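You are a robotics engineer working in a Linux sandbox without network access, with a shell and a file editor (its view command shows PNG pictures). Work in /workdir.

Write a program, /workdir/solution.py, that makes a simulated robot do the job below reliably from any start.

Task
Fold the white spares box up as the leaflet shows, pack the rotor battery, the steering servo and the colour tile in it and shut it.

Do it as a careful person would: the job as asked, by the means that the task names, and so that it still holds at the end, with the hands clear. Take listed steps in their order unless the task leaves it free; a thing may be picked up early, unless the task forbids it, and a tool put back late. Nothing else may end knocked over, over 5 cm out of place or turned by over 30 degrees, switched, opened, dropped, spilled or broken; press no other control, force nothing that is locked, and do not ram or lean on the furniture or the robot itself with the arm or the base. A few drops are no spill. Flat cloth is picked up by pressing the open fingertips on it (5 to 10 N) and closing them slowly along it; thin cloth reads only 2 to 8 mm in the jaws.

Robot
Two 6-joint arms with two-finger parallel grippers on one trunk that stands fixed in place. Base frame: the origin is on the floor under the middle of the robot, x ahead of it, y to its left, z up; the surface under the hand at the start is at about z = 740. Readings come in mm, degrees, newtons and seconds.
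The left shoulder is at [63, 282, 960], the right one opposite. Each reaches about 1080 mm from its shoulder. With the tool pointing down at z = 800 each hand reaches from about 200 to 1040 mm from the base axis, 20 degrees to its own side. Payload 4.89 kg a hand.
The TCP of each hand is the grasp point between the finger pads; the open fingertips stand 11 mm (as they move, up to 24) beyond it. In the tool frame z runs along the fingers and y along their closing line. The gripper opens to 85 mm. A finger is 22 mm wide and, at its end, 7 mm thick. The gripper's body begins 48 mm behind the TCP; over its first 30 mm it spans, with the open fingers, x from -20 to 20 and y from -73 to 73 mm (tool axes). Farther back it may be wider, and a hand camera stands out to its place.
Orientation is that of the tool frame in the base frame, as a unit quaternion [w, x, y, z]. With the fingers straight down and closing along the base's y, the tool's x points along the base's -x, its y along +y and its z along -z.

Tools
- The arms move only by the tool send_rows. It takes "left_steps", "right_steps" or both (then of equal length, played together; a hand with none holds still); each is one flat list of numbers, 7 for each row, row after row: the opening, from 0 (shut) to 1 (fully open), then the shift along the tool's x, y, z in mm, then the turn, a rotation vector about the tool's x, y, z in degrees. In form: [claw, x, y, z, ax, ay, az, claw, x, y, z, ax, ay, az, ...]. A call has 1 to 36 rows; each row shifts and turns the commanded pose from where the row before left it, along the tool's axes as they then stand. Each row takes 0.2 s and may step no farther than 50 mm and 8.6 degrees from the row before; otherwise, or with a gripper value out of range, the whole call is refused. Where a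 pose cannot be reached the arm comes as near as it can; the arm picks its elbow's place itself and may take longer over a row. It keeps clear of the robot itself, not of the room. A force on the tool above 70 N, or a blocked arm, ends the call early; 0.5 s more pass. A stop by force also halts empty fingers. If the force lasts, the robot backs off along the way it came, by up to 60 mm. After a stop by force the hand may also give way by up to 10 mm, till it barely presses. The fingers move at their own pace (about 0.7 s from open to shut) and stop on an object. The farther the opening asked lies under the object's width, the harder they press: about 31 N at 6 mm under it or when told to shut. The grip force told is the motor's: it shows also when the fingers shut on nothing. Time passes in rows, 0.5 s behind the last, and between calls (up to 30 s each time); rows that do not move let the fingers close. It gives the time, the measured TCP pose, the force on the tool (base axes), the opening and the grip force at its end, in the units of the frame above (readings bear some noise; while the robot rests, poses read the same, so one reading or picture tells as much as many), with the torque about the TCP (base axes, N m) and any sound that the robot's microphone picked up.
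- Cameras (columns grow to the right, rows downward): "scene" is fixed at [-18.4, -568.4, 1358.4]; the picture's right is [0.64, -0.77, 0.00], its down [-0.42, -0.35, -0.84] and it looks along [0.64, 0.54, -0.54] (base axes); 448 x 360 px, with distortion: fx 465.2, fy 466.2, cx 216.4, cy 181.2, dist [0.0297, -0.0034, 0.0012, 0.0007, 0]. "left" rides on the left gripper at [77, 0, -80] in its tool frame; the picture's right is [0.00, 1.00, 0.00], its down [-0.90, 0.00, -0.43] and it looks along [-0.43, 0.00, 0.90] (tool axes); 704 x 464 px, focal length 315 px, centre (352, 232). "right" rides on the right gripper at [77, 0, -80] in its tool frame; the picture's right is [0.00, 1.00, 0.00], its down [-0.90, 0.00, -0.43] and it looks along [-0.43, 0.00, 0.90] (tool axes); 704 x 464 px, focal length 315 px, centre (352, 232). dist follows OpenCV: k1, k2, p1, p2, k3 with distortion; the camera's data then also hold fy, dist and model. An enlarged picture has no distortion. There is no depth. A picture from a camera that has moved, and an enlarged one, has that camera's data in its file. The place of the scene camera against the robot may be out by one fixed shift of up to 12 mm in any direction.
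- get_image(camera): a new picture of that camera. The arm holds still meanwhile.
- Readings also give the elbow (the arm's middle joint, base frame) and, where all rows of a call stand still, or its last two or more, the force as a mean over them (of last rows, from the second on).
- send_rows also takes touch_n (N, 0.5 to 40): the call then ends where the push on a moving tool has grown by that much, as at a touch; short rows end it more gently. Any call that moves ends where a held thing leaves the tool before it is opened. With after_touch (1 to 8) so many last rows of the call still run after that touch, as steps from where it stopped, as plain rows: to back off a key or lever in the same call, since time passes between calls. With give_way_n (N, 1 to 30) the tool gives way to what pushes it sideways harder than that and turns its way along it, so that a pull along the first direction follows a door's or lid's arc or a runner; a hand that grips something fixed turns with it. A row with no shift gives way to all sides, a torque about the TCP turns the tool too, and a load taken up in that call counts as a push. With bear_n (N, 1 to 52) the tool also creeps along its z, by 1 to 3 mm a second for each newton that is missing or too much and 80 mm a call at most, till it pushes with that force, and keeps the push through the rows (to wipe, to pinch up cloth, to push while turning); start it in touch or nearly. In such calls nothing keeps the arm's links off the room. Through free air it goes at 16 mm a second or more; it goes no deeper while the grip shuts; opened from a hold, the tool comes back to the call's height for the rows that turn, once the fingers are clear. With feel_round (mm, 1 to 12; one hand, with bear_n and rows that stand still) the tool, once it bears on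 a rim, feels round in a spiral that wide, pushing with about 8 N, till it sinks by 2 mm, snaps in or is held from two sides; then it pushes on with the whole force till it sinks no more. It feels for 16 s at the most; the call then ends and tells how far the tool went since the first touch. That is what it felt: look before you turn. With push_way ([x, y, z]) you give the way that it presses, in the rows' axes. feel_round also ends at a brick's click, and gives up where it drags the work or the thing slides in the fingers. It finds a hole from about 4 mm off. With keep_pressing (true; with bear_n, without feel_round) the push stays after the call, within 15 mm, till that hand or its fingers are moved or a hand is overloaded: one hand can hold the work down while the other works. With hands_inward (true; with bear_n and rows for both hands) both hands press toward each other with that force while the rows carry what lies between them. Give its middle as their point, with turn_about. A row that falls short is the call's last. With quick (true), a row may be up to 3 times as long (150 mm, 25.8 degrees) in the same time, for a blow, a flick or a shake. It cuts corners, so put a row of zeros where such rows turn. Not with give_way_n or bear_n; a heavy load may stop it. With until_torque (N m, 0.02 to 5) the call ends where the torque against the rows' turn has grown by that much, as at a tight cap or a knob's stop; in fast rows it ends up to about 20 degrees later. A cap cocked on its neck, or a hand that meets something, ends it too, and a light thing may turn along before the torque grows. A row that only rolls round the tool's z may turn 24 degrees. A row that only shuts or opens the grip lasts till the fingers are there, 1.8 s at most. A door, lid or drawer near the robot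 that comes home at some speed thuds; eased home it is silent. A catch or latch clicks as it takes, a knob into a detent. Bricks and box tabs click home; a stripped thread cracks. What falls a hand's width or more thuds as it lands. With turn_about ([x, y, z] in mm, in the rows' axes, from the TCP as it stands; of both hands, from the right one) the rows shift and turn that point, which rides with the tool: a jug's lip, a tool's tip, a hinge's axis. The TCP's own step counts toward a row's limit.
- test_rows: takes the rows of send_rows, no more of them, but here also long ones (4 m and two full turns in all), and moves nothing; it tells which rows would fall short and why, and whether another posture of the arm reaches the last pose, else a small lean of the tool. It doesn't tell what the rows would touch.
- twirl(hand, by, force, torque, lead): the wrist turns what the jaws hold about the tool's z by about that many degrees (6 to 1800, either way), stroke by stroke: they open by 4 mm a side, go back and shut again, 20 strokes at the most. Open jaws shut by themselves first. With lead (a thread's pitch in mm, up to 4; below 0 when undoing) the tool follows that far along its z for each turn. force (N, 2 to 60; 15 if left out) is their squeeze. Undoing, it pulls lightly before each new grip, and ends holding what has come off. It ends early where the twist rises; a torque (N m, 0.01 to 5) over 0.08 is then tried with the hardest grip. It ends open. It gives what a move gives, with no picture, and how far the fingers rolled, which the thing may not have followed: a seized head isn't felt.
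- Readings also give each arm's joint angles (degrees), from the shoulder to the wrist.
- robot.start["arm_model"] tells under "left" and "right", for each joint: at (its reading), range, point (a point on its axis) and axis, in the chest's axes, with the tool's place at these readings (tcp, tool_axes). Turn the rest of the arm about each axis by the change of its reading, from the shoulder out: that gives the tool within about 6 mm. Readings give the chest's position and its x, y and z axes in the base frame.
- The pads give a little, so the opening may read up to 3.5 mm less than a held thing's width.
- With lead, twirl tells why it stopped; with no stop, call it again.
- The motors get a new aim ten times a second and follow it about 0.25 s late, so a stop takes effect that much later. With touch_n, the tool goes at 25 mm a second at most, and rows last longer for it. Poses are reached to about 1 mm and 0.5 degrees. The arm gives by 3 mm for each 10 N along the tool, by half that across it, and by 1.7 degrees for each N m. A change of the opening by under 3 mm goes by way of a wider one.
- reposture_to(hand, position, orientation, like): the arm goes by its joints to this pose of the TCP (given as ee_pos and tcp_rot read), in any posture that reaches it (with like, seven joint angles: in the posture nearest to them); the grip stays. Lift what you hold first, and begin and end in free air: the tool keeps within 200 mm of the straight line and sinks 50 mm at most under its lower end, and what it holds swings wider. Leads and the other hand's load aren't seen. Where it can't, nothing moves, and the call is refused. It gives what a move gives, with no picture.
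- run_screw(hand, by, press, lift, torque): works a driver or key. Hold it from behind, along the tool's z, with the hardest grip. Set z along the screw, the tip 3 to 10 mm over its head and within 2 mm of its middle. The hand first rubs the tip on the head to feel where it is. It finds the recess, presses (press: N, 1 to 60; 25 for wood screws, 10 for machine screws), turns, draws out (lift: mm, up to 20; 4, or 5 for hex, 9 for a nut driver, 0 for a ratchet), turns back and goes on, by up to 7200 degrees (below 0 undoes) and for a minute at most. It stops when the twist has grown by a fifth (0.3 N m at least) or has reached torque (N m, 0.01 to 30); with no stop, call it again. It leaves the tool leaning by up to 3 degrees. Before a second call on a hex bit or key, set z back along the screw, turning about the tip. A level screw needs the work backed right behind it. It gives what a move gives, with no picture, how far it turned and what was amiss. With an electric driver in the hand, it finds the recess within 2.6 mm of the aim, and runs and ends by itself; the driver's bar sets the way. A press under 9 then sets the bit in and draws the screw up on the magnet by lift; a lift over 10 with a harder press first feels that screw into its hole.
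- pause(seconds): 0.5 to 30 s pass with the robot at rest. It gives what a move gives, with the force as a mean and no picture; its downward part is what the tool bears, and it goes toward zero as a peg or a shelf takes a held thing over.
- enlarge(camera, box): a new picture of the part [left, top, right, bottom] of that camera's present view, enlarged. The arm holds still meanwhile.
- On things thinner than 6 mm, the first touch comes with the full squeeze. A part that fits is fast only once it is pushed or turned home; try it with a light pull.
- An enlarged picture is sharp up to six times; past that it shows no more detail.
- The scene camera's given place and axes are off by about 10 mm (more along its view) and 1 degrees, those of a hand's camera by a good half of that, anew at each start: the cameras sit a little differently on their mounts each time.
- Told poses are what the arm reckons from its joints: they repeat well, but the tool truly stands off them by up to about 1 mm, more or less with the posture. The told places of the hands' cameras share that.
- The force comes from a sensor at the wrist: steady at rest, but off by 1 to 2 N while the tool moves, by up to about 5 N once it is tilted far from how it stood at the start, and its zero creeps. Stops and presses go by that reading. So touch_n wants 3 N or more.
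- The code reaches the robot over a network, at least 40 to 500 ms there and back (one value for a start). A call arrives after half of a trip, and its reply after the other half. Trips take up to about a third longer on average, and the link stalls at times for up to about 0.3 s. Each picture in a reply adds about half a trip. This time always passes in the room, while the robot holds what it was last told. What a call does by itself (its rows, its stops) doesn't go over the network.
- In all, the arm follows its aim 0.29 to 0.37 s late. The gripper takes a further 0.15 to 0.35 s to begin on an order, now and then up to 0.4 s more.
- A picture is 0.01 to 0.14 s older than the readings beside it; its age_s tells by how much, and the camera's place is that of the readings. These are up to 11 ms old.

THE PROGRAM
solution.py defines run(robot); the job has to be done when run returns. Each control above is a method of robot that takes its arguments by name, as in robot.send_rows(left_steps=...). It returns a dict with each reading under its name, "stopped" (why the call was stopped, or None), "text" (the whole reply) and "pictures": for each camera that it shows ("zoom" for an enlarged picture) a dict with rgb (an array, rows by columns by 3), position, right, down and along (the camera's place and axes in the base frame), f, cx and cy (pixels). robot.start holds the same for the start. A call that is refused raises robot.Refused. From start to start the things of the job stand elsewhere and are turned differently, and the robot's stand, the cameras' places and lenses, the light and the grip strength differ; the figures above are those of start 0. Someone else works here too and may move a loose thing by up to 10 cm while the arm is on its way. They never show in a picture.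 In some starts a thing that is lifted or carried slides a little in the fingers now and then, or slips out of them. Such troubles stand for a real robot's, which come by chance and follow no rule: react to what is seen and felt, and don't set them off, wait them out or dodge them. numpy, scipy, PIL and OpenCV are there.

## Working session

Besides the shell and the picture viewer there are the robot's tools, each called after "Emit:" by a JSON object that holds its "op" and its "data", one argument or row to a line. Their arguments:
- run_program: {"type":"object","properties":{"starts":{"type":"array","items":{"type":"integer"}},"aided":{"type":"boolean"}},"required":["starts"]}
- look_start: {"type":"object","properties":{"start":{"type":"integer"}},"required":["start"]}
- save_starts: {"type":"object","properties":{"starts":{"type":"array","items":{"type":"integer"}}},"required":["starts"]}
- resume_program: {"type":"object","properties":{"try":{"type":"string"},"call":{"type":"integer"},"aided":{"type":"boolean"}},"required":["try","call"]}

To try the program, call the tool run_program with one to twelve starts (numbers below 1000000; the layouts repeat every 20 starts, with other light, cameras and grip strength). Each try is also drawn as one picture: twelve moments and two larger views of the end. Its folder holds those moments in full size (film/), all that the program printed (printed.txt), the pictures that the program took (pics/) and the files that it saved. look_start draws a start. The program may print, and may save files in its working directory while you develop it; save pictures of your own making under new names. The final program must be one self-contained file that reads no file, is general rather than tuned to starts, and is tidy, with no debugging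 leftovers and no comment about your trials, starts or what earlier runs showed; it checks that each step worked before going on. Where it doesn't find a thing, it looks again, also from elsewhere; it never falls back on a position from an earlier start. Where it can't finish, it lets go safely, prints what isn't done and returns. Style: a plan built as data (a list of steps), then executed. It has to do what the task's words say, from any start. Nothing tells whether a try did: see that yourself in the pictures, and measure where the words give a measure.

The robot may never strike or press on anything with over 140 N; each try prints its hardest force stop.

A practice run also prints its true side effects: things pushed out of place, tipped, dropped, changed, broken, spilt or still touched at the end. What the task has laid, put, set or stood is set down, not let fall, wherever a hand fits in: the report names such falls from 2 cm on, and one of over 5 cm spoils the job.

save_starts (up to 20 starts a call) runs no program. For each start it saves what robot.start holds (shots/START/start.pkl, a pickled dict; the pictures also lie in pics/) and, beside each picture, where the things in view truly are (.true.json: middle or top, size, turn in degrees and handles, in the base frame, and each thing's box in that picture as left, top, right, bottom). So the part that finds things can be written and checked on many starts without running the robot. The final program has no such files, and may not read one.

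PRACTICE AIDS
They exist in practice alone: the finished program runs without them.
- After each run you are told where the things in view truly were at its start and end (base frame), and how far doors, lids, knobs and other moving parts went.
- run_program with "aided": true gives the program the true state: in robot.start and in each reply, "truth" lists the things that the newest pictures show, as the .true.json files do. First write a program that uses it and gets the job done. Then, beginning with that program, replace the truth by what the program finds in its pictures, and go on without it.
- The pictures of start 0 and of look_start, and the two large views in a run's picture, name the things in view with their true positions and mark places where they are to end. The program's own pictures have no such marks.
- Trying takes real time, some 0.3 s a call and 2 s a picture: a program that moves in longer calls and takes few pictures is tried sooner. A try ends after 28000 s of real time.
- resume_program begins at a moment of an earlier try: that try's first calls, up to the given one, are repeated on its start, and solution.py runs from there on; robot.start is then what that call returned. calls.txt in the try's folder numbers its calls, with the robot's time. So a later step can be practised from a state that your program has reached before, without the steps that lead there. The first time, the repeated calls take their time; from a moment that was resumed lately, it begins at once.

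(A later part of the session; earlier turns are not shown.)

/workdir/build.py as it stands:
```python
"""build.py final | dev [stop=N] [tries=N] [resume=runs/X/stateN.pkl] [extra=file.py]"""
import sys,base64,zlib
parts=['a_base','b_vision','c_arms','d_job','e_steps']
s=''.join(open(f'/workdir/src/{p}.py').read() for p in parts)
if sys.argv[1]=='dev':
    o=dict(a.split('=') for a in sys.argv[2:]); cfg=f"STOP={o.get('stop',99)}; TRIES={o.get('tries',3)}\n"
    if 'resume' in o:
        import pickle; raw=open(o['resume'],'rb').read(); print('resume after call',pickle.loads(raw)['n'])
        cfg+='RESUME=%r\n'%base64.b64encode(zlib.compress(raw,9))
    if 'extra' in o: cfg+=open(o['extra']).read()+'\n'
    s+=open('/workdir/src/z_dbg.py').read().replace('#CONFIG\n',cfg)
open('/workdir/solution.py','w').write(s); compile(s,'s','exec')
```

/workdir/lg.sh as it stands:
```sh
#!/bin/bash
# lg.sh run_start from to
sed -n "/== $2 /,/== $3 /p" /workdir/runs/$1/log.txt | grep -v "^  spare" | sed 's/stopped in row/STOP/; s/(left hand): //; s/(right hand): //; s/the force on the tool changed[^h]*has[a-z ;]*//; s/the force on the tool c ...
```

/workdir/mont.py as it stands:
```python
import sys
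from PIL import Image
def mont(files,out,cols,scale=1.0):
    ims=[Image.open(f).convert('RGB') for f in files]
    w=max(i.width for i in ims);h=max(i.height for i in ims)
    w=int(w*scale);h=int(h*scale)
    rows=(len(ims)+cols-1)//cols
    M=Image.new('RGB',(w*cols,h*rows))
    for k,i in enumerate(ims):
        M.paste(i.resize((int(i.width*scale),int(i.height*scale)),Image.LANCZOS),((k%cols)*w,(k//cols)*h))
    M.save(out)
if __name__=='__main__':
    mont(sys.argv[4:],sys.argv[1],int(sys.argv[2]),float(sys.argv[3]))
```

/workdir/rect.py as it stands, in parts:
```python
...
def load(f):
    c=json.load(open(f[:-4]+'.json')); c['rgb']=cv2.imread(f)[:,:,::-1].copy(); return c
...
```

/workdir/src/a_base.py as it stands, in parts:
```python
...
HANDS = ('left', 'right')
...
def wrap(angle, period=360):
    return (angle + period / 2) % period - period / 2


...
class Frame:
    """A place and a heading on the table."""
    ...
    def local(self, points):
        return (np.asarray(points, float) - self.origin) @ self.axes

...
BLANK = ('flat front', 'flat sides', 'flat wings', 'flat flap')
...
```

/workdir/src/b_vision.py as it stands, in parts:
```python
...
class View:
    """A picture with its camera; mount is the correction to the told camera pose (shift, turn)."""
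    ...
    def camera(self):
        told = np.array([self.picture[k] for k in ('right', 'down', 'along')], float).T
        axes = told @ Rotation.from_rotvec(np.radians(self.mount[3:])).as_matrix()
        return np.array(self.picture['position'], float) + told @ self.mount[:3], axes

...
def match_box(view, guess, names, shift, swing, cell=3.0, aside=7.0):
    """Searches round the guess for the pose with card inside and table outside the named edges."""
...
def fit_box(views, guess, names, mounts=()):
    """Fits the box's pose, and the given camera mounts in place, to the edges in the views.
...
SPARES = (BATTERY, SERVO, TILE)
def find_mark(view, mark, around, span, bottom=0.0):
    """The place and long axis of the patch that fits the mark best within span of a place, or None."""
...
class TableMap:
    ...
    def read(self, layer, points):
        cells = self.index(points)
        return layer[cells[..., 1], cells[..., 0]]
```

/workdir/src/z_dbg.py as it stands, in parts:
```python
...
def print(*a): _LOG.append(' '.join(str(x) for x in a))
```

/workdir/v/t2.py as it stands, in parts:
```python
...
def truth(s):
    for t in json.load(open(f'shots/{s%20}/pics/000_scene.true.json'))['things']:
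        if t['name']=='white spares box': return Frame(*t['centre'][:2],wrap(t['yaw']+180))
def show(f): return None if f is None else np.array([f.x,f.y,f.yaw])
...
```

```bash
cd /workdir; for r in runs/03[679]_*; do echo -n "${r:5} looks>6: "; grep "^  look" $r/log.txt | awk '$2=="NONE"||$2>6{printf "%s ",$2}'; echo -n " | final:"; for k in 14 15 16; do sed -n "/== $k /,/== $((k+1)) /p" $r/log.txt | grep "^  spare" | tail -1 | sed 's/  spare [a-z]* [a-z]* / /; s/ err.*//' | tr -d '\n' | sed 's/  */ /g'; done; echo; done; grep -l "thud\|slid" runs/03[679]_*/log.txt
```

```text
036_start20 looks>6: 7.2  | final: [ 2.6 -5.1] -79 [-53.4 -13.3] 11 [54.4 -7.1] 10
036_start22 looks>6:  | final:
036_start27 looks>6:  | final:
036_start29 looks>6: NONE  | final: [ 3.1 -6.1] -83 [-55.6 -13. ] 0 [52.3 -8.7] -87
036_start30 looks>6: 9.9 NONE  | final: [ 1.1 -5. ] 84 [-53. -13.8] -7 [54.5 -7. ] 84
037_start22 looks>6:  | final: [ 1.2 -5.9] 85 [-52.7 -4.4] -8 [53.5 -7.7] 84
037_start27 looks>6:  | final:
037_start41 looks>6: 8.9 44.5 NONE  | final: [ 2.3 -6.2] 89 [-54.2 -13.3] -5 [52.4 -5.7] -4
037_start44 looks>6:  | final:
037_start45 looks>6: 9.7 12.3  | final:
037_start48 looks>6:  | final: [-0.8 -6.6] -90 [-53.6 -12.2] 0 [51.6 -7.2] -3
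037_start56 looks>6: NONE  | final: [ 0.8 -7.4] -84 [-54.6 -12.3] 0 [50.4 -5.2] -90
037_start58 looks>6: 6.9 13.5  | final:
039_start26 looks>6: 6.2  | final: [-38.7 263.5] -80
039_start27 looks>6: NONE  | final: [ 2.4 -5.5] 85 [-50.2 -3.5] -6 [54.1 -9.2] 86
039_start31 looks>6: NONE  | final: [ 0.5 -5.9] -90 [-52.7 -3.4] -2 [53.2 -8.9] -90
039_start32 looks>6:  | final: [ 2. -7.2] 84 [-51.5 -12.2] -8 [53.4 -8.7] -7
039_start33 looks>6: 7.9  | final: [ 2.3 -8.5] 86 [-51.7 -4.4] -8 [53. -8.7] 84
039_start34 looks>6:  | final: [ 2.1 -4.2] 87 [-55.1 -11.5] -6 [51.8 -7.1] 88
039_start35 looks>6: 7.3  | final: [ 2.3 -4.6] 85 [-51.9 -13.2] -6 [53.5 -8.6] -8
039_start37 looks>6:  | final: [ 0.6 -5.5] 82 [-51.9 -3.2] -9 [53.2 -6.5] -9
039_start39 looks>6:  | final: [ 1.4 -5.7] -84 [-52.5 -12.6] 3 [52.5 -8.2] -90
039_start44 looks>6:  | final: [ 1.2 -7.7] -86 [-51.4 -4. ] 3 [54.8 -9.5] 5
039_start58 looks>6:  | final: [ 1.6 -9.3] 88 [-52.4 -13.5] -4 [52.8 -8.7] 86
```

```bash
cd /workdir; cat runs/039_start44/printed.txt; python3 build.py final; cp solution.py /workdir/v/fallback1.py; wc -l solution.py
```

```text
pack the rotor battery: the rotor battery has been moved
END at step 18 {'RS': 90, 'LS': 90, 'RF': 90, 'LF': 90, 'RB': 90, 'LB': 90, 'FW': 89, 'WT': 87, 'IW': 92, 'BW': 90, 'LID': 93, 'FL': 99, 'RW': 88, 'LW': 88}
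1303 solution.py
```

Emit:
{"op": "run_program", "data": {
  "starts": [121,123,125,126,130]
}}

```text
start 121: the program ran to its end; ended at 644 s after 324 calls; force stops 0; side effects: none; picture: runs/040_start121/film.png
truly, at the start (base frame, mm): white spares box middle [425.0, 19.0, 741.0], turned -164.0 degrees; rotor battery middle [341.0, 270.0, 750.0], turned -110.0 degrees; white spares box inside top [425.0, 17.0, 743.0], turned -164.0 degrees; steering servo middle [447.0, 261.0, 750.0], turned -36.0 degrees; colour tile middle [474.0, -403.0, 749.0], turned 112.0 degrees; leaflet middle [739.0, 48.0, 873.0], turned -93.0 degrees; white spares box lid flap middle [498.0, -242.0, 741.0], turned to 0.0 degrees (shut 90.0, open 0.0); white spares box lid middle [475.0, -160.0, 741.0], turned to -0.0 degrees (shut 90.0, open 0.0); white spares box left lid wing middle [581.0, -133.0, 741.0], turned to 0.0 degrees (shut 90.0, open 0.0); white spares box back wall middle [451.0, -73.0, 741.0], turned to -0.0 degrees (shut 90.0, open 0.0); white spares box right lid wing middle [370.0, -192.0, 741.0], turned to 0.0 degrees (shut 90.0, open 0.0); white spares box left front ear middle [514.0, 145.0, 741.0], turned to -0.0 degrees (shut 90.0, open 0.0); white spares box left back ear middle [566.0, -40.0, 741.0], turned to 0.0 degrees (shut 90.0, open 0.0); white spares box right back ear middle [335.0, -105.0, 741.0], turned to 0.0 degrees (shut 90.0, open 0.0); white spares box left side middle [541.0, 51.0, 741.0], turned to 0.0 degrees (shut 90.0, open 0.0); white spares box right side middle [309.0, -14.0, 741.0], turned to 0.0 degrees (shut 90.0, open 0.0)
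truly, at the end (base frame, mm): white spares box middle [443.0, 12.0, 741.0], turned -174.0 degrees; white spares box inside top [443.0, 11.0, 743.0], turned -174.0 degrees; white spares box wall top middle [435.0, 81.0, 789.0], turned to 86.9 degrees (shut 90.0, open 0.0); white spares box front wall middle [435.0, 84.0, 765.0], turned to 89.4 degrees (shut 90.0, open 0.0); white spares box right front ear middle [368.0, 73.0, 765.0], turned to 89.6 degrees (shut 90.0, open 0.0); white spares box inner wall middle [436.0, 77.0, 766.0], turned to 92.2 degrees (shut 90.0, open 0.0); white spares box lid flap middle [437.0, 70.0, 763.0], turned to 98.6 degrees (shut 90.0, open 0.0); white spares box lid middle [443.0, 8.0, 785.0], turned to 92.4 degrees (shut 90.0, open 0.0); white spares box back wall middle [451.0, -59.0, 765.0], turned to 90.5 degrees (shut 90.0, open 0.0); white spares box right back ear middle [381.0, -63.0, 765.0], turned to 90.0 degrees (shut 90.0, open 0.0); white spares box right side middle [347.0, 2.0, 765.0], turned to 89.9 degrees (shut 90.0, open 0.0); white spares box right lid wing middle [351.0, 0.0, 767.0], turned to 87.7 degrees (shut 90.0, open 0.0); white spares box left side middle [539.0, 23.0, 765.0], turned to 89.9 degrees (shut 90.0, open 0.0)
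truly, parts that move: white spares box lid flap turns from 90 (shut) to 0 (open) degrees: 0 at the start, 0 to 168 on the way, 98.6 at the end; white spares box lid turns from 90 (shut) to 0 (open) degrees: -0 at the start, -0.2 to 92.4 on the way, 92.4 at the end; white spares box left lid wing turns from 90 (shut) to 0 (open) degrees: 0 at the start, 0 to 94.5 on the way, 87.7 at the end; white spares box back wall turns from 90 (shut) to 0 (open) degrees: -0 at the start, -0.2 to 90.5 on the way, 90.5 at the end; white spares box right lid wing turns from 90 (shut) to 0 (open) degrees: 0 at the start, 0 to 91.8 on the way, 87.7 at the end; white spares box left front ear turns from 90 (shut) to 0 (open) degrees: -0 at the start, -74.9 to 140.4 on the way, 89.6 at the end; white spares box left back ear turns from 90 (shut) to 0 (open) degrees: 0 at the start, -74.9 to 153.3 on the way, 90 at the end; white spares box right back ear turns from 90 (shut) to 0 (open) degrees: 0 at the start, -76.9 to 152.3 on the way, 90 at the end
done: find the blank and the spares
done: make room round the blank
done: fold the far side up
done: fold the near side up
done: fold the near back ear in
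done: fold the far back ear in
done: fold the far front ear in
done: fold the near front ear in
done: raise the front wall
done: roll the inner wall into its slots
done: fold the far wing up
done: fold the near wing up
done: fold the flap up
done: raise the back wall
pack the rotor battery: the rotor battery has been moved
done: pack the rotor battery
done: pack the steering servo
pack the colour tile: the colour tile slipped out of the fingers
done: pack the colour tile
done: shut the lid with its wings and flap inside

start 123: the program ran to its end; ended at 641 s after 295 calls; force stops 0; side effects: none; picture: runs/040_start123/film.png
truly, at the start (base frame, mm): white spares box middle [553.0, 44.0, 741.0], turned -179.0 degrees; rotor battery middle [646.0, 293.0, 750.0], turned 35.0 degrees; white spares box inside top [553.0, 42.0, 743.0], turned -179.0 degrees; steering servo middle [459.0, 267.0, 750.0], turned 69.0 degrees; colour tile middle [447.0, -289.0, 749.0], turned 167.0 degrees; white spares box lid middle [555.0, -141.0, 741.0], turned to -0.0 degrees (shut 90.0, open 0.0); white spares box lid flap middle [556.0, -227.0, 741.0], turned to 0.0 degrees (shut 90.0, open 0.0); white spares box left lid wing middle [665.0, -143.0, 741.0], turned to 0.0 degrees (shut 90.0, open 0.0); white spares box back wall middle [554.0, -51.0, 741.0], turned to -0.0 degrees (shut 90.0, open 0.0); white spares box right lid wing middle [445.0, -145.0, 741.0], turned to 0.0 degrees (shut 90.0, open 0.0); white spares box left back ear middle [674.0, -49.0, 741.0], turned to 0.0 degrees (shut 90.0, open 0.0); white spares box right back ear middle [434.0, -52.0, 741.0], turned to 0.0 degrees (shut 90.0, open 0.0); white spares box left side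 middle [673.0, 45.0, 741.0], turned to 0.0 degrees (shut 90.0, open 0.0); white spares box right side middle [433.0, 43.0, 741.0], turned to 0.0 degrees (shut 90.0, open 0.0); white spares box inner wall middle [551.0, 193.0, 741.0], turned to 0.0 degrees (shut 90.0, open 0.0); white spares box wall top middle [551.0, 166.0, 741.0], turned to -0.0 degrees (shut 90.0, open 0.0)
truly, at the end (base frame, mm): white spares box inside top [559.0, 43.0, 743.0], turned -179.0 degrees; white spares box wall top middle [557.0, 113.0, 789.0], turned to 89.6 degrees (shut 90.0, open 0.0); white spares box front wall middle [557.0, 116.0, 765.0], turned to 89.4 degrees (shut 90.0, open 0.0); white spares box lid flap middle [557.0, 102.0, 763.0], turned to 99.2 degrees (shut 90.0, open 0.0); white spares box lid middle [559.0, 40.0, 785.0], turned to 92.6 degrees (shut 90.0, open 0.0); white spares box back wall middle [560.0, -27.0, 765.0], turned to 90.5 degrees (shut 90.0, open 0.0); white spares box right side middle [462.0, 42.0, 765.0], turned to 90.1 degrees (shut 90.0, open 0.0); white spares box right lid wing middle [466.0, 40.0, 767.0], turned to 87.8 degrees (shut 90.0, open 0.0); white spares box left lid wing middle [651.0, 44.0, 767.0], turned to 87.8 degrees (shut 90.0, open 0.0); white spares box left side middle [655.0, 47.0, 765.0], turned to 90.4 degrees (shut 90.0, open 0.0)
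truly, parts that move: white spares box lid turns from 90 (shut) to 0 (open) degrees: -0 at the start, -0.2 to 92.6 on the way, 92.6 at the end; white spares box lid flap turns from 90 (shut) to 0 (open) degrees: 0 at the start, 0 to 168.8 on the way, 99.2 at the end; white spares box left lid wing turns from 90 (shut) to 0 (open) degrees: 0 at the start, 0 to 96.5 on the way, 87.8 at the end; white spares box back wall turns from 90 (shut) to 0 (open) degrees: -0 at the start, -0.2 to 90.5 on the way, 90.5 at the end; white spares box right lid wing turns from 90 (shut) to 0 (open) degrees: 0 at the start, 0 to 91.7 on the way, 87.8 at the end; white spares box left back ear turns from 90 (shut) to 0 (open) degrees: 0 at the start, -73.6 to 154.4 on the way, 90 at the end; white spares box right back ear turns from 90 (shut) to 0 (open) degrees: 0 at the start, -75.3 to 153.5 on the way, 90 at the end; white spares box left side turns from 90 (shut) to 0 (open) degrees: 0 at the start, 0 to 159.3 on the way, 90.4 at the end
done: find the blank and the spares
done: make room round the blank
done: fold the far side up
done: fold the near side up
done: fold the near back ear in
done: fold the far back ear in
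done: fold the far front ear in
done: fold the near front ear in
done: raise the front wall
done: roll the inner wall into its slots
done: fold the far wing up
done: fold the near wing up
done: fold the flap up
done: raise the back wall
done: pack the rotor battery
done: pack the steering servo
done: pack the colour tile
done: shut the lid with its wings and flap inside

start 125: the program ran to its end; ended at 770 s after 331 calls; force stops 0; side effects: none; picture: runs/040_start125/film.png
truly, at the start (base frame, mm): white spares box middle [575.0, -45.0, 741.0], turned -150.0 degrees; rotor battery middle [598.0, 272.0, 750.0], turned -163.0 degrees; white spares box inside top [576.0, -47.0, 743.0], turned -150.0 degrees; steering servo middle [689.0, 199.0, 750.0], turned -88.0 degrees; colour tile middle [747.0, -416.0, 749.0], turned -82.0 degrees; white spares box lid flap middle [710.0, -280.0, 741.0], turned to 0.0 degrees (shut 90.0, open 0.0); white spares box lid middle [668.0, -206.0, 741.0], turned to -0.0 degrees (shut 90.0, open 0.0); white spares box right lid wing middle [574.0, -263.0, 741.0], turned to 0.0 degrees (shut 90.0, open 0.0); white spares box back wall middle [623.0, -128.0, 741.0], turned to -0.0 degrees (shut 90.0, open 0.0); white spares box left front ear middle [631.0, 99.0, 741.0], turned to -0.0 degrees (shut 90.0, open 0.0); white spares box left lid wing middle [764.0, -154.0, 741.0], turned to 0.0 degrees (shut 90.0, open 0.0); white spares box right back ear middle [519.0, -187.0, 741.0], turned to 0.0 degrees (shut 90.0, open 0.0); white spares box left back ear middle [727.0, -68.0, 741.0], turned to 0.0 degrees (shut 90.0, open 0.0); white spares box inner wall middle [501.0, 83.0, 741.0], turned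 to 0.0 degrees (shut 90.0, open 0.0); leaflet middle [898.0, -77.0, 873.0], turned -81.0 degrees; white spares box left side middle [680.0, 15.0, 741.0], turned to 0.0 degrees (shut 90.0, open 0.0)
truly, at the end (base frame, mm): white spares box middle [593.0, -26.0, 741.0], turned -172.0 degrees; white spares box wall top middle [583.0, 42.0, 789.0], turned to 86.0 degrees (shut 90.0, open 0.0); white spares box front wall middle [583.0, 45.0, 765.0], turned to 89.4 degrees (shut 90.0, open 0.0); white spares box inner wall middle [584.0, 38.0, 766.0], turned to 93.1 degrees (shut 90.0, open 0.0); white spares box lid flap middle [585.0, 31.0, 763.0], turned to 99.1 degrees (shut 90.0, open 0.0); white spares box lid middle [594.0, -31.0, 785.0], turned to 92.6 degrees (shut 90.0, open 0.0); white spares box back wall middle [603.0, -97.0, 765.0], turned to 90.5 degrees (shut 90.0, open 0.0); white spares box right side middle [497.0, -40.0, 765.0], turned to 89.9 degrees (shut 90.0, open 0.0); white spares box right lid wing middle [502.0, -42.0, 767.0], turned to 87.7 degrees (shut 90.0, open 0.0); white spares box left lid wing middle [685.0, -16.0, 767.0], turned to 87.7 degrees (shut 90.0, open 0.0); white spares box left side middle [689.0, -13.0, 765.0], turned to 89.9 degrees (shut 90.0, open 0.0)
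truly, parts that move: white spares box lid flap turns from 90 (shut) to 0 (open) degrees: 0 at the start, 0 to 168.3 on the way, 99.1 at the end; white spares box lid turns from 90 (shut) to 0 (open) degrees: -0 at the start, -0.4 to 92.6 on the way, 92.6 at the end; white spares box right lid wing turns from 90 (shut) to 0 (open) degrees: 0 at the start, 0 to 91.7 on the way, 87.7 at the end; white spares box back wall turns from 90 (shut) to 0 (open) degrees: -0 at the start, -0.2 to 90.5 on the way, 90.5 at the end; white spares box left front ear turns from 90 (shut) to 0 (open) degrees: -0 at the start, -73.3 to 139.8 on the way, 89.6 at the end; white spares box left lid wing turns from 90 (shut) to 0 (open) degrees: 0 at the start, 0 to 94.2 on the way, 87.7 at the end; white spares box right back ear turns from 90 (shut) to 0 (open) degrees: 0 at the start, -75.6 to 151.7 on the way, 90 at the end; white spares box left back ear turns from 90 (shut) to 0 (open) degrees: 0 at the start, -73.3 to 152.4 on the way, 90 at the end
done: find the blank and the spares
done: make room round the blank
done: fold the far side up
done: fold the near side up
done: fold the near back ear in
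done: fold the far back ear in
done: fold the far front ear in
done: fold the near front ear in
done: raise the front wall
done: roll the inner wall into its slots
done: fold the far wing up
done: fold the near wing up
done: fold the flap up
done: raise the back wall
pack the rotor battery: the fingers did not get round the rotor battery
done: pack the rotor battery
done: pack the steering servo
done: pack the colour tile
done: shut the lid with its wings and flap inside

start 126: the program ran to its end; ended at 737 s after 360 calls; force stops 0; side effects: none; picture: runs/040_start126/film.png
truly, at the start (base frame, mm): white spares box middle [518.0, 137.0, 741.0], turned -169.0 degrees; rotor battery middle [488.0, 381.0, 750.0], turned 100.0 degrees; white spares box inside top [518.0, 135.0, 743.0], turned -169.0 degrees; steering servo middle [558.0, 410.0, 750.0], turned 92.0 degrees; colour tile middle [530.0, -231.0, 749.0], turned 61.0 degrees; white spares box left lid wing middle [661.0, -27.0, 741.0], turned to 0.0 degrees (shut 90.0, open 0.0); white spares box lid flap middle [569.0, -129.0, 741.0], turned to 0.0 degrees (shut 90.0, open 0.0); white spares box lid middle [553.0, -45.0, 741.0], turned to -0.0 degrees (shut 90.0, open 0.0); white spares box left back ear middle [653.0, 67.0, 741.0], turned to 0.0 degrees (shut 90.0, open 0.0); white spares box back wall middle [536.0, 44.0, 741.0], turned to -0.0 degrees (shut 90.0, open 0.0); leaflet middle [825.0, 158.0, 873.0], turned -75.0 degrees; white spares box left side middle [636.0, 160.0, 741.0], turned to 0.0 degrees (shut 90.0, open 0.0); white spares box right back ear middle [418.0, 22.0, 741.0], turned to 0.0 degrees (shut 90.0, open 0.0); white spares box inner wall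 middle [490.0, 283.0, 741.0], turned to 0.0 degrees (shut 90.0, open 0.0); white spares box right side middle [400.0, 115.0, 741.0], turned to 0.0 degrees (shut 90.0, open 0.0); white spares box wall top middle [495.0, 257.0, 741.0], turned to -0.0 degrees (shut 90.0, open 0.0)
truly, at the end (base frame, mm): white spares box inside top [512.0, 120.0, 743.0], turned 178.0 degrees; white spares box wall top middle [515.0, 190.0, 789.0], turned to 84.5 degrees (shut 90.0, open 0.0); white spares box front wall middle [515.0, 193.0, 765.0], turned to 89.4 degrees (shut 90.0, open 0.0); white spares box lid flap middle [515.0, 179.0, 763.0], turned to 98.7 degrees (shut 90.0, open 0.0); white spares box lid middle [512.0, 117.0, 785.0], turned to 92.6 degrees (shut 90.0, open 0.0); white spares box back wall middle [510.0, 50.0, 765.0], turned to 90.5 degrees (shut 90.0, open 0.0); white spares box right side middle [416.0, 125.0, 765.0], turned to 90.0 degrees (shut 90.0, open 0.0); white spares box right lid wing middle [420.0, 122.0, 767.0], turned to 87.8 degrees (shut 90.0, open 0.0); white spares box left side middle [609.0, 118.0, 765.0], turned to 90.0 degrees (shut 90.0, open 0.0)
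truly, parts that move: white spares box left lid wing turns from 90 (shut) to 0 (open) degrees: 0 at the start, 0 to 92.7 on the way, 87.8 at the end; white spares box lid flap turns from 90 (shut) to 0 (open) degrees: 0 at the start, 0 to 167.8 on the way, 98.7 at the end; white spares box lid turns from 90 (shut) to 0 (open) degrees: -0 at the start, -0.3 to 92.6 on the way, 92.6 at the end; white spares box left back ear turns from 90 (shut) to 0 (open) degrees: 0 at the start, -74 to 154.4 on the way, 90 at the end; white spares box back wall turns from 90 (shut) to 0 (open) degrees: -0 at the start, -0.2 to 90.5 on the way, 90.5 at the end; white spares box left side turns from 90 (shut) to 0 (open) degrees: 0 at the start, 0 to 159.5 on the way, 90 at the end; white spares box right back ear turns from 90 (shut) to 0 (open) degrees: 0 at the start, -74.9 to 153 on the way, 90 at the end; white spares box inner wall turns from 90 (shut) to 0 (open) degrees: 0 at the start, 0 to 110.3 on the way, 94.6 at the end
done: find the blank and the spares
done: make room round the blank
done: fold the far side up
done: fold the near side up
done: fold the near back ear in
done: fold the far back ear in
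done: fold the far front ear in
done: fold the near front ear in
done: raise the front wall
done: roll the inner wall into its slots
done: fold the far wing up
done: fold the near wing up
done: fold the flap up
done: raise the back wall
done: pack the rotor battery
pack the steering servo: the steering servo lies off its place
done: pack the steering servo
done: pack the colour tile
done: shut the lid with its wings and flap inside

start 130: the program ran to its end; ended at 683 s after 324 calls; force stops 0; side effects: none; picture: runs/040_start130/film.png
truly, at the start (base frame, mm): white spares box middle [551.0, 3.0, 741.0], turned 154.0 degrees; rotor battery middle [552.0, 288.0, 750.0], turned 156.0 degrees; white spares box inside top [551.0, 2.0, 743.0], turned 154.0 degrees; steering servo middle [677.0, 375.0, 750.0], turned -45.0 degrees; colour tile middle [618.0, -369.0, 749.0], turned 157.0 degrees; white spares box back wall middle [510.0, -82.0, 741.0], turned to -0.0 degrees (shut 90.0, open 0.0); white spares box left back ear middle [618.0, -134.0, 741.0], turned to 0.0 degrees (shut 90.0, open 0.0); white spares box lid middle [470.0, -163.0, 741.0], turned to -0.0 degrees (shut 90.0, open 0.0); white spares box left lid wing middle [567.0, -214.0, 741.0], turned to 0.0 degrees (shut 90.0, open 0.0); white spares box inner wall middle [617.0, 137.0, 741.0], turned to -0.0 degrees (shut 90.0, open 0.0); white spares box wall top middle [605.0, 113.0, 741.0], turned to -0.0 degrees (shut 90.0, open 0.0); white spares box left side middle [659.0, -49.0, 741.0], turned to 0.0 degrees (shut 90.0, open 0.0); white spares box lid flap middle [432.0, -240.0, 741.0], turned to 0.0 degrees (shut 90.0, open 0.0); white spares box front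 wall middle [593.0, 89.0, 741.0], turned to -0.0 degrees (shut 90.0, open 0.0); white spares box right lid wing middle [370.0, -117.0, 741.0], turned to 0.0 degrees (shut 90.0, open 0.0); white spares box right back ear middle [402.0, -29.0, 741.0], turned to 0.0 degrees (shut 90.0, open 0.0)
truly, at the end (base frame, mm): white spares box inside top [565.0, 8.0, 743.0], turned 170.0 degrees; white spares box wall top middle [578.0, 77.0, 789.0], turned to 86.0 degrees (shut 90.0, open 0.0); white spares box front wall middle [579.0, 80.0, 765.0], turned to 89.4 degrees (shut 90.0, open 0.0); white spares box lid flap middle [576.0, 66.0, 763.0], turned to 98.7 degrees (shut 90.0, open 0.0); white spares box lid middle [565.0, 5.0, 785.0], turned to 92.6 degrees (shut 90.0, open 0.0); white spares box back wall middle [553.0, -61.0, 765.0], turned to 90.5 degrees (shut 90.0, open 0.0); white spares box right side middle [471.0, 27.0, 765.0], turned to 90.0 degrees (shut 90.0, open 0.0); white spares box right lid wing middle [474.0, 23.0, 767.0], turned to 87.8 degrees (shut 90.0, open 0.0); white spares box left lid wing middle [657.0, -10.0, 767.0], turned to 87.8 degrees (shut 90.0, open 0.0); white spares box left side middle [661.0, -8.0, 765.0], turned to 90.0 degrees (shut 90.0, open 0.0)
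truly, parts that move: white spares box back wall turns from 90 (shut) to 0 (open) degrees: -0 at the start, -0.2 to 90.5 on the way, 90.5 at the end; white spares box left back ear turns from 90 (shut) to 0 (open) degrees: 0 at the start, -74.5 to 154.6 on the way, 90 at the end; white spares box lid turns from 90 (shut) to 0 (open) degrees: -0 at the start, -0.2 to 92.6 on the way, 92.6 at the end; white spares box left lid wing turns from 90 (shut) to 0 (open) degrees: 0 at the start, 0 to 94.2 on the way, 87.8 at the end; white spares box inner wall turns from 90 (shut) to 0 (open) degrees: -0 at the start, -0 to 109.7 on the way, 93.1 at the end; white spares box wall top turns from 90 (shut) to 0 (open) degrees: -0 at the start, -0.1 to 95.1 on the way, 86 at the end; white spares box left side turns from 90 (shut) to 0 (open) degrees: 0 at the start, 0 to 159.6 on the way, 90 at the end; white spares box lid flap turns from 90 (shut) to 0 (open) degrees: 0 at the start, 0 to 167.9 on the way, 98.7 at the end
done: find the blank and the spares
done: make room round the blank
done: fold the far side up
done: fold the near side up
done: fold the near back ear in
done: fold the far back ear in
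done: fold the far front ear in
done: fold the near front ear in
done: raise the front wall
done: roll the inner wall into its slots
done: fold the far wing up
done: fold the near wing up
done: fold the flap up
done: raise the back wall
done: pack the rotor battery
done: pack the steering servo
pack the colour tile: the fingers missed the colour tile
done: pack the colour tile
done: shut the lid with its wings and flap inside
```

View /workdir/runs/040_start121/film.png

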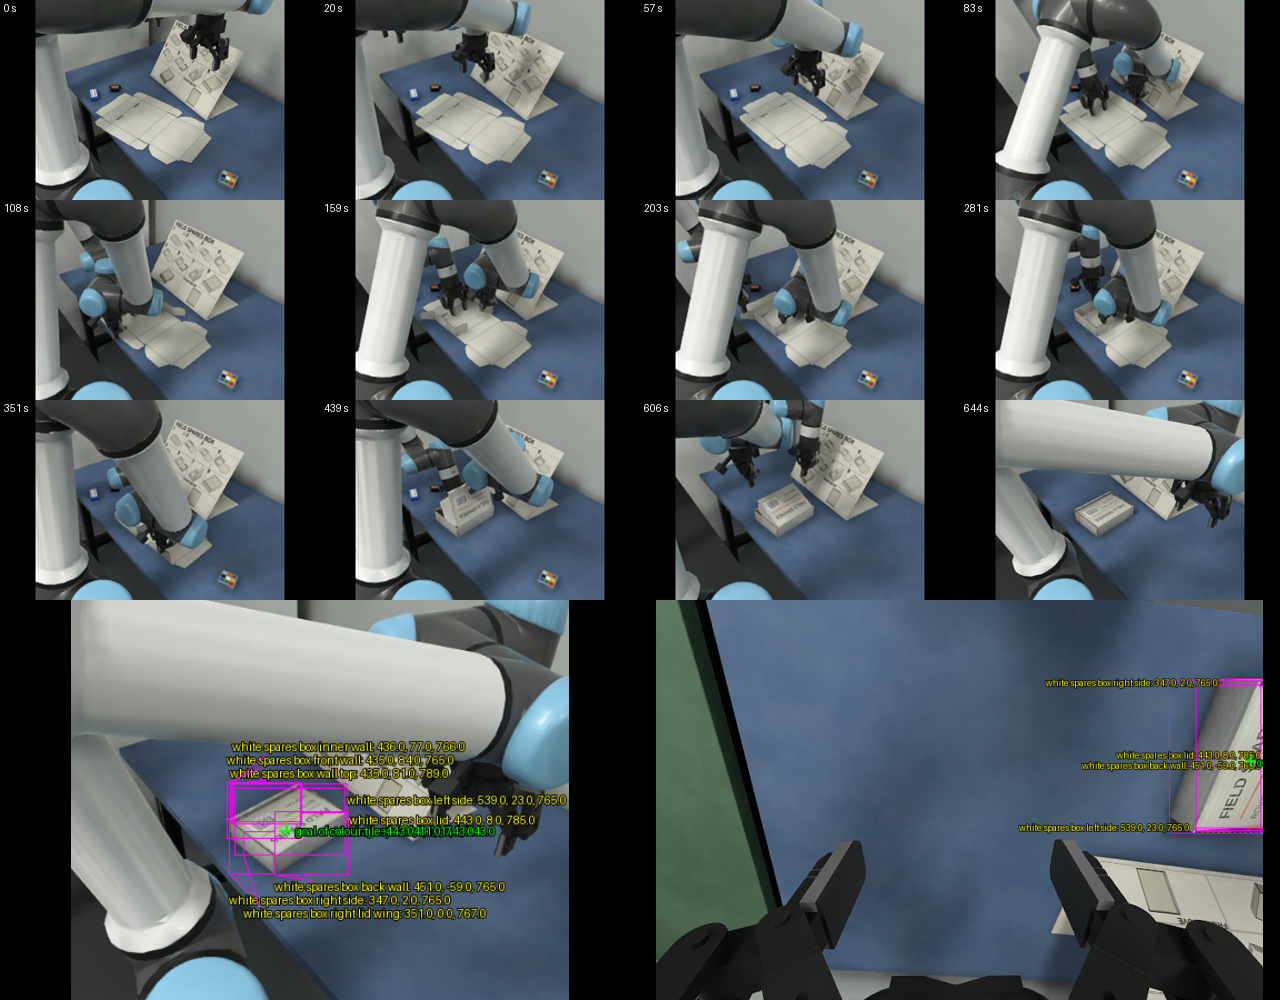

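```bash
cd /workdir; for s in 121 125 126 130; do ls runs/040_start$s/pics/*.png | sed 's/.*\///; s/.png//' | tail -26 | tr '\n' ' '; echo; done; cat runs/040_start121/pics/000_left.json | head -c 600; ls runs/040_start121/film
```

```text
238_right 243_right 249_right 267_right 274_left 276_left 278_left 281_left 283_left 285_left 287_left 297_left 299_left 301_left 303_left 313_left 315_left 318_right 320_right 328_left 331_right 333_right 344_left 346_left 361_left 370_right 
224_right 241_right 243_right 259_right 265_right 271_right 289_right 295_left 297_left 299_left 304_left 306_left 308_left 310_left 320_left 322_left 324_left 326_left 335_left 338_left 341_right 343_right 354_left 356_left 371_left 379_right 
260_right 262_right 269_right 283_right 288_right 295_right 312_right 319_left 321_left 323_left 333_left 335_left 337_left 339_left 348_left 350_left 353_left 355_left 364_left 366_left 369_right 371_right 382_left 384_left 399_left 408_right 
211_right 228_right 230_right 245_right 250_right 256_right 274_right 281_left 283_left 285_left 295_left 297_left 299_left 301_left 310_left 313_left 316_right 318_right 325_left 328_right 331_right 333_right 343_left 346_left 361_left 369_right 
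{"position": [629.2, 317.2, 1072.9], "right": [0.0005, 1.0, 0.0008], "down": [0.9023, -0.0008, 0.431], "along": [0.431, 0.0005, -0.9023], "f": 315.1, "cx": 352.0, "cy": 232.0, "age_s": 0.123}00_0s.png
01_20s.png
02_57s.png
03_83s.png
04_108s.png
05_159s.png
06_203s.png
07_281s.png
08_351s.png
09_439s.png
10_606s.png
11_644s.png
```

```bash
cd /workdir; a=runs/040_start121/pics; b=runs/040_start125/pics; c=runs/040_start126/pics; d=runs/040_start130/pics; python3 mont.py /tmp/m.png 4 0.5 $a/318_right.png $a/320_right.png $a/331_right.png $a/344_left.png $b/297_left.png $b/299_left.png $b/306_left.png $b/354_left.png $c/339_left.png $c/348_left.png $c/355_left.png $c/382_left.png $d/316_right.png $d/318_right.png $d/328_right.png $d/343_left.png; sed -n '/^2[4-9][0-9] /p' runs/040_start121/calls.txt | sed -n '30,52p' | tr '\n' ';'
```

```text
269 528.6 s get_image;270 529.8 s send_rows;271 529.9 s get_image;272 532.0 s send_rows;273 534.2 s send_rows;274 534.3 s get_image;275 536.2 s send_rows;276 536.3 s get_image;277 539.2 s send_rows;278 541.4 s send_rows;279 544.7 s send_rows;280 545.6 s send_rows;281 546.7 s send_rows;282 548.8 s send_rows;283 548.9 s get_image;284 551.1 s send_rows;285 552.4 s send_rows;286 552.4 s get_image;287 554.4 s send_rows;288 554.5 s get_image;289 557.4 s send_rows;290 559.3 s send_rows;291 566.4 s send_rows;
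```

View /tmp/m.png

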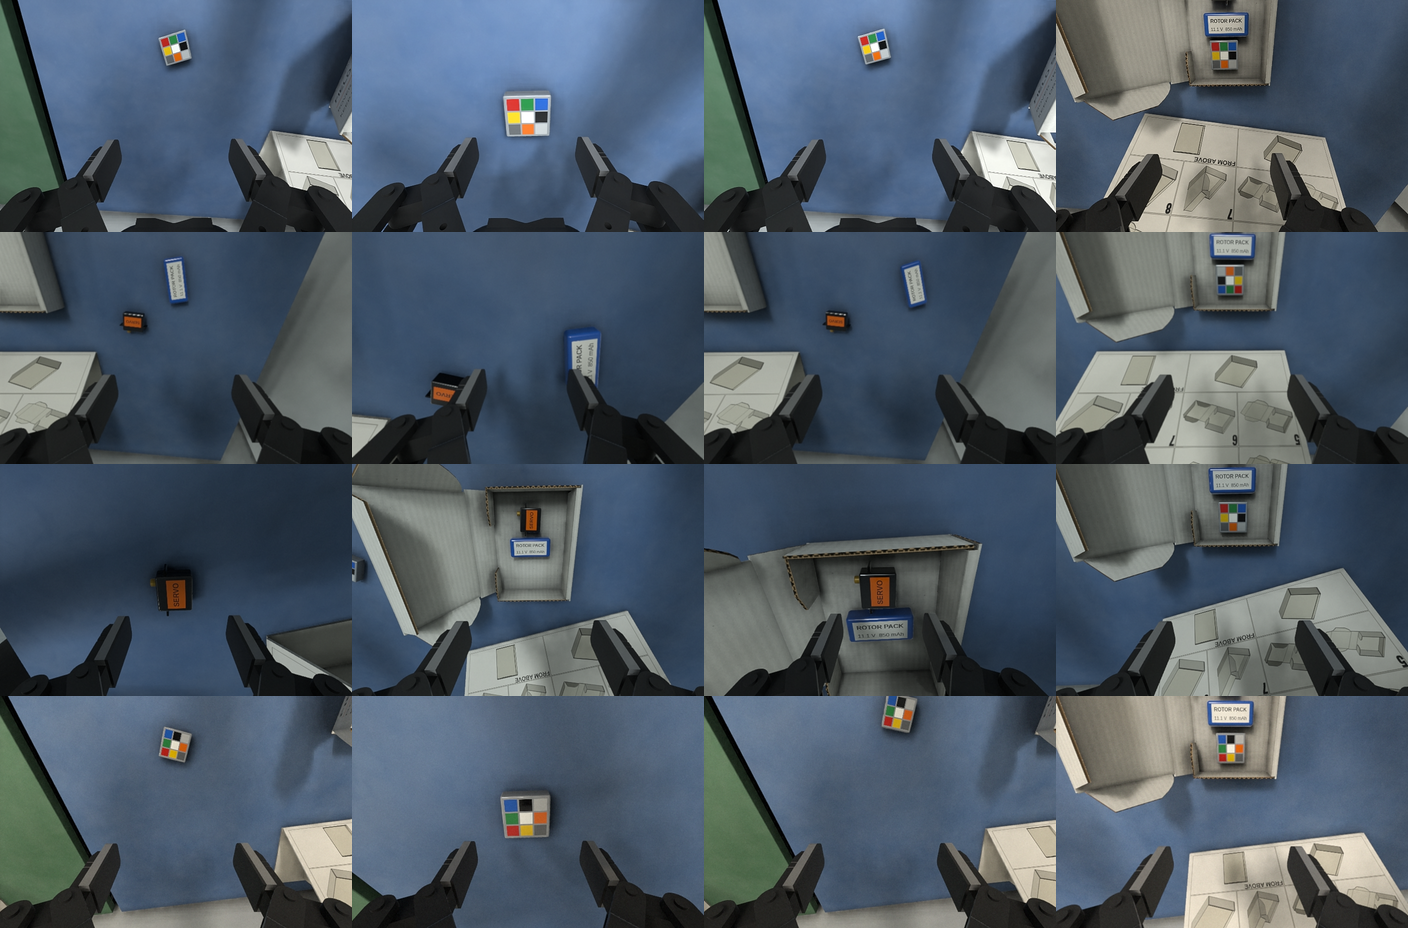

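```bash
cd /workdir; for r in runs/03[79]_*; do awk -v r=$r '/^==/{s=$2} /look NONE/{print r, "step", s, prev} {prev=substr($0,1,70)}' $r/log.txt; done; echo; for s in 27 31; do ./lg.sh 039_start$s 17 18; done; echo; for r in runs/039_*; do echo -n "${r:5} "; sed -n "/== 9 /,/== 10 /p" $r/log.txt | grep -o " o[0-9]* g[0-9]*\|click" | tr '\n' ' '; echo; done
```

```text
runs/037_start41 step 13   #247 t=525  |r [ -13.  -139.6  250. ] F[-0.1 -1.2 -0.2] o85 
runs/037_start56 step 13   #232 t=512  |r [ -13.3 -139.5  250.2] F[-0.2 -0.8 -0.5] o85 
runs/039_start27 step 13   #216 t=438  |r [ -13.1 -139.2  249.7] F[-0.3 -0.   0. ] o85 
runs/039_start31 step 13   #230 t=516  |r [ -13.4 -139.8  249.5] F[-0.4  0.1 -0.5] o85 

== 17 shut the lid with its wings and flap inside (after call 268)
 #269 t=541 |l [-13.7 -10.5 249. ] F[ 0.9 -0.7 0.2] o85 
 look 1.3 box413.2,69.6,-5.0 err[-0.2 0.4 0. ] 
 angle 10.0
 #271 t=544 |l [-40.2 329.6 269.6] F[ 0.9 -0.9 0.6] o85 
 #272 t=547 |l [ 142.3 -145.2 207.1] F[ 0.3 -0.2 0.2] o0 
 #273 t=550 |r [-144.1 -144.4 206.9] F[-0.6 0.1 0.5] o0 
 #274 t=551 |l [ 142.2 -145. 117.3] F[ 0.2 -0.5 0.2] o0 |r [-144. -144.6 117.8] F[-0.7 0.5 1. ] o0 
 #275 t=554 RW=94 LW=92 |l [ 102.6 -140. 120.6] F[ 5. -0.9 0.2] o0 |r [-103.5 -139.8 120.5] F[-5.7 0.7 0.9] o0 
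 #276 t=560 RB=90 LB=90 LID=64 LW=93 |l [102. 22.1 55.5] F[3.2 0.3 1. ] o0 |r [-102.8 22.4 55.7] F[-4.2 -0.2 1.6] o0 
 #277 t=562 RW=88 LW=88 |l [121.8 22.2 59.9] F[ 0.1 -0.8 -0.1] o0 |r [-122.4 23.2 60. ] F[-0.5 0.7 0. ] o0 
 #278 t=563 |l [126.8 22.1 134.9] F[ 0.6 -0.6 -0.5] o0 |r [-127.9 22.2 134.9] F[-0.9 0.3 -0.3] o0 
 #279 t=564 |r [-127.6 21.9 200.3] F[-0.8 0.3 -0.1] o0 
 #280 t=567 BW=90 |r [ -40.8 -399.4 268.8] F[-0.6 0.1 0.2] o85 
 #281 t=569 |l [126.5 22.2 199.9] F[ 0.5 -0.3 0. ] o0 
 #282 t=571 |l [-40.1 329. 268.7] F[ 0.5 -1.1 0.4] o85 
 #283 t=574 |l [-12.3 -10.1 248.2] F[ 0.6 -0.4 0.7] o85 
 look 3.1 box416.1,69.8,-5.1 err[-3.2 0.9 0.1] 
 #285 t=576 |l [-40.1 329.6 270. ] F[ 0.4 -0.8 0.1] o85 
 #286 t=580 |r [ -0.8 13.1 125.7] F[-0.4 0.3 0.3] o0 
 #287 t=587 LID=93 |r [-0.3 28.3 45. ] F[-0.7 -0.2 5.1] o0 
 #288 t=588 |l [-40.1 329.8 270. ] F[ 0.5 -0.7 0.1] o85 |r [-0.3 28.3 45. ] F[-0.5 0.2 4.9] o0 
 #289 t=590 |r [ -0.9 29. 197.9] F[-0.4 0.4 -0.7] o0 
 #290 t=596 |l [-40. 329.9 270. ] F[ 0.6 -0.6 0.1] o85 |r [ -0.8 29. 197.8] F[-0.1 0.3 -0.1] o0 
 #291 t=599 |r [-92.6 0.1 209.6] F[-0.2 0.2 0.4] o85 
 angle 88.0
 #293 t=600 |l [-40. 329.9 270. ] F[ 0.8 -0.5 0.6] o85 
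 #294 t=603 |r [ -39.8 -400.2 270.9] F[-0.1 0.7 -0.1] o85 
END at step 18 {'RS': 90, 'LS': 90, 'RF': 90, 'LF': 90, 'RB': 90, 'LB': 90, 'FW': 89, 'WT': 91, 'IW': 88, 'BW': 90, 'LID': 93, 'FL': 99, 'RW': 88, 'LW': 88}
== 17 shut the lid with its wings and flap inside (after call 282)
 #283 t=627 |l [-13.5 -9.8 249.6] F[ 0.5 0.4 -0.1] o85 
 look 1.1 box460.3,-12.4,0.3 err[ 1.7 -0.6 -0.3] 
 angle 10.0
 #285 t=630 |l [-40.5 329.8 269.9] F[ 0.5 -0.7 -0.9] o85 
 #286 t=634 |l [ 142.8 -144.3 208.2] F[ 0.6 0.2 -0.2] o0 
 #287 t=636 |r [-143. -144.5 207.3] F[-0.6 -0.3 -0.3] o0 
 #288 t=638 |l [ 143.4 -144.5 118.9] F[-0.2 0.5 -0.9] o0 |r [-142.7 -144.2 118. ] F[-1.4 0. -0.1] o0 
 #289 t=641 RW=90 LW=92 |l [ 103.9 -139.3 121.6] F[ 4. -0. -0.7] o0 |r [-103. -139.1 121.2] F[-4.9 0.2 0. ] o0 
 #290 t=647 RB=90 LB=90 LID=64 LW=96 |l [102.6 22.6 56.6] F[2.9 0.3 0.7] o0 |r [-103. 22.7 55.8] F[-2.8 -0.9 0. ] o0 
 #291 t=650 RW=88 LW=88 |l [122.6 22.7 60.4] F[-0.2 -0.4 -1.1] o0 |r [-122.2 22.8 60.5] F[-0.6 0. -0.2] o0 
 #292 t=651 |l [128.1 22.9 135.9] F[-0.5 0.3 -0.2] o0 |r [-127.1 22.1 135.8] F[-0.3 0.1 -0.7] o0 
 #293 t=653 |r [-127.2 22.5 199.6] F[-0.9 -0.2 -1.2] o0 
 #294 t=656 BW=90 |r [ -39.6 -399.2 269.5] F[-0.5 0.5 -0.1] o85 
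 #295 t=657 |l [127.7 22.7 200. ] F[ 0.3 0.1 -0.8] o0 
 #296 t=660 |l [-39.9 329.1 268.9] F[ 0.7 0.1 -0.6] o85 
 #297 t=663 |l [-13. -10.5 248.9] F[ 0.8 0.4 -0.7] o85 
 look 2.8 box462.3,-11.9,-0.1 err[-1.3 -0.1 0.1] 
 #299 t=666 |l [-40.3 328.8 269.7] F[ 1.3 0.4 -0.3] o85 
 #300 t=669 |r [ -0.1 14.7 124.9] F[-0.9 0.5 0.1] o0 
 #301 t=677 LID=93 |r [ 0.1 29.8 44.9] F[-1.2 -0.6 5.7] o0 
 #302 t=678 |l [-40.6 329.1 269.8] F[ 0.3 -0.1 -0.5] o85 |r [ 0.1 29.8 44.9] F[-1.1 -0.4 5.8] o0 
 #303 t=681 |r [ -0.5 29.7 198.1] F[-0.8 0.3 -0.8] o0 
 #304 t=686 |l [-40.2 329.1 269.7] F[ 0.5 -0.3 -0.7] o85 |r [ -0.4 29.8 198.2] F[-0.7 0.2 -0.4] o0 
 #305 t=690 |r [-93.3 0.9 208.5] F[-0.9 -0.1 0. ] o85 
 angle 88.0
 #307 t=692 |l [-40. 329.2 269.5] F[ 0.9 0.5 -0.2] o85 
 #308 t=695 |r [ -40. -400. 269.2] F[-0.9 0.9 0.1] o85 
END at step 18 {'RS': 90, 'LS': 90, 'RF': 90, 'LF': 90, 'RB': 90, 'LB': 90, 'FW': 89, 'WT': 89, 'IW': 90, 'BW': 90, 'LID': 93, 'FL': 100, 'RW': 88, 'LW': 88}

039_start26  o35 g4  o23 g3  o17 g9  o17 g29  o9 g42  o9 g42  o9 g42  o9 g42  o9 g42 click click 
039_start27  o40 g4  o35 g4  o18 g17  o18 g37  o9 g37  o9 g37  o9 g37  o9 g36  o9 g37 click click 
039_start31  o39 g4  o36 g5  o18 g13  o18 g36  o9 g36  o9 g36  o9 g36  o9 g36  o9 g36 click click 
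039_start32  o36 g3  o27 g4  o23 g5  o17 g10  o17 g31  o26 g5  o16 g25  o9 g27  o9 g27  o9 g27  o9 g27 click click 
039_start33  o22 g3  o18 g17  o18 g43  o26 g5  o9 g43  o9 g43  o9 g42  o9 g43  o9 g43 click click 
039_start34  o37 g9  o30 g7  o22 g4  o16 g5  o12 g6  o9 g19  o9 g19  o9 g19  o9 g19  o9 g19 click click 
039_start35  o36 g6  o14 g14  o9 g25  o9 g25  o9 g25  o9 g25  o9 g25 click click 
039_start37  o18 g12  o18 g32  o9 g32  o9 g32  o9 g32  o9 g32  o9 g32 click click 
039_start39  o40 g4  o35 g5  o17 g9  o16 g34  o9 g41  o9 g41  o9 g41  o9 g41  o9 g41 click click 
039_start44  o36 g4  o30 g4  o16 g8  o17 g5  o17 g18  o15 g20  o9 g19  o9 g20  o9 g20  o9 g20 click click 
039_start58  o23 g4  o18 g7  o18 g25  o9 g26  o9 g26  o9 g26  o9 g26  o9 g26 click click 
```

```bash
cd /workdir; cat > v/t8.py <<'EOF'
exec(open('v/t2.py').read().split("if __name__")[0])
r='runs/040_start126/pics/'
fs=[f for f in sorted(glob.glob(r+'*.png')) if 'scene' not in f and '/000' not in f][:8]
m={h:np.zeros(6) for h in HANDS}
views=[View(load(f),m['left' if 'left' in f else 'right']) for f in fs]
g=match_box(views[0],truth(126),BLANK,30,6)[1]; fit_box(views,g,BLANK,list(m.values())); print(m)
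box=Frame(512,121.5,-2)
for n in ('319','335','337','339','348','350','353','355','364','366'):
    v=View(load(r+n+'_left.png'),m['left'])
    b=fit_box([v],box,{'front rim','side rims'})
    if b and n in('335','350','366'): box=b
    print(n,'cam',box.local(v.camera()[0]).round(),None if b is None else show(b),end=' ')
    for s in SPARES[:2]:
        for k,mk in enumerate(s.marks):
            p=find_mark(v,mk,box,450)
            if p: print(s.name[:3],k,box.local(p.origin)[:2].round(1),round(wrap(p.yaw-box.yaw,180)),end=' | ')
    print()
EOF
python3 v/t8.py
```

```text
{'left': array([ 1.87, -6.16,  7.99,  0.35, -0.83,  0.41]), 'right': array([ 2.43, -1.32,  5.81,  0.57,  0.16, -0.56])}
319 cam [-91.  59. 319.] [512.4  121.91  -2.51] rot 0 [-31.4 256.9] -79 | rot 2 [-31.7 256.7] -77 | ste 0 [ 41.4 289. ] -85 | 
335 cam [-92.  61. 319.] [512.16 121.83  -2.42] rot 1 [ 1.9 -5.5] 90 | ste 0 [ 39.4 289.1] -84 | ste 1 [ 35.5 290.8] 2 | 
337 cam [ 22. 293. 310.] None ste 0 [ 39.7 292.4] -88 | ste 1 [ 36.2 292.8] 2 | 
339 cam [ 39. 372. 152.] None ste 0 [ 40.2 293.5] -88 | ste 1 [ 38.  292.9] -88 | 
348 cam [-68.  -6. 310.] [513.56 120.7   -2.4 ] rot 1 [ 2.7 -4.9] -88 | ste 0 [-46.   -2.5] -2 | 
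350 cam [-91.  63. 320.] [512.31 121.86  -2.5 ] rot 1 [ 1.3 -5.5] -90 | ste 0 [-46.8  -2.6] -2 | 
353 cam [-63.  -0. 309.] [512.43 120.6   -2.37] ste 0 [-46.7  -2.5] -2 | 
355 cam [-125.    4.  156.] [503.98 120.11  -2.34] rot 1 [ 0.3 -4.4] -90 | ste 0 [-48.4  -2. ] -2 | 
364 cam [-68.  -4. 309.] [512.35 120.47  -2.38] rot 1 [ 1.9 -5.1] -89 | ste 0 [-51.2  -0.8] -2 | 
366 cam [-91.  62. 319.] [512.43 122.04  -2.56] rot 1 [ 1.9 -5.4] -89 | ste 0 [-51.5  -0.6] -2 | 
```

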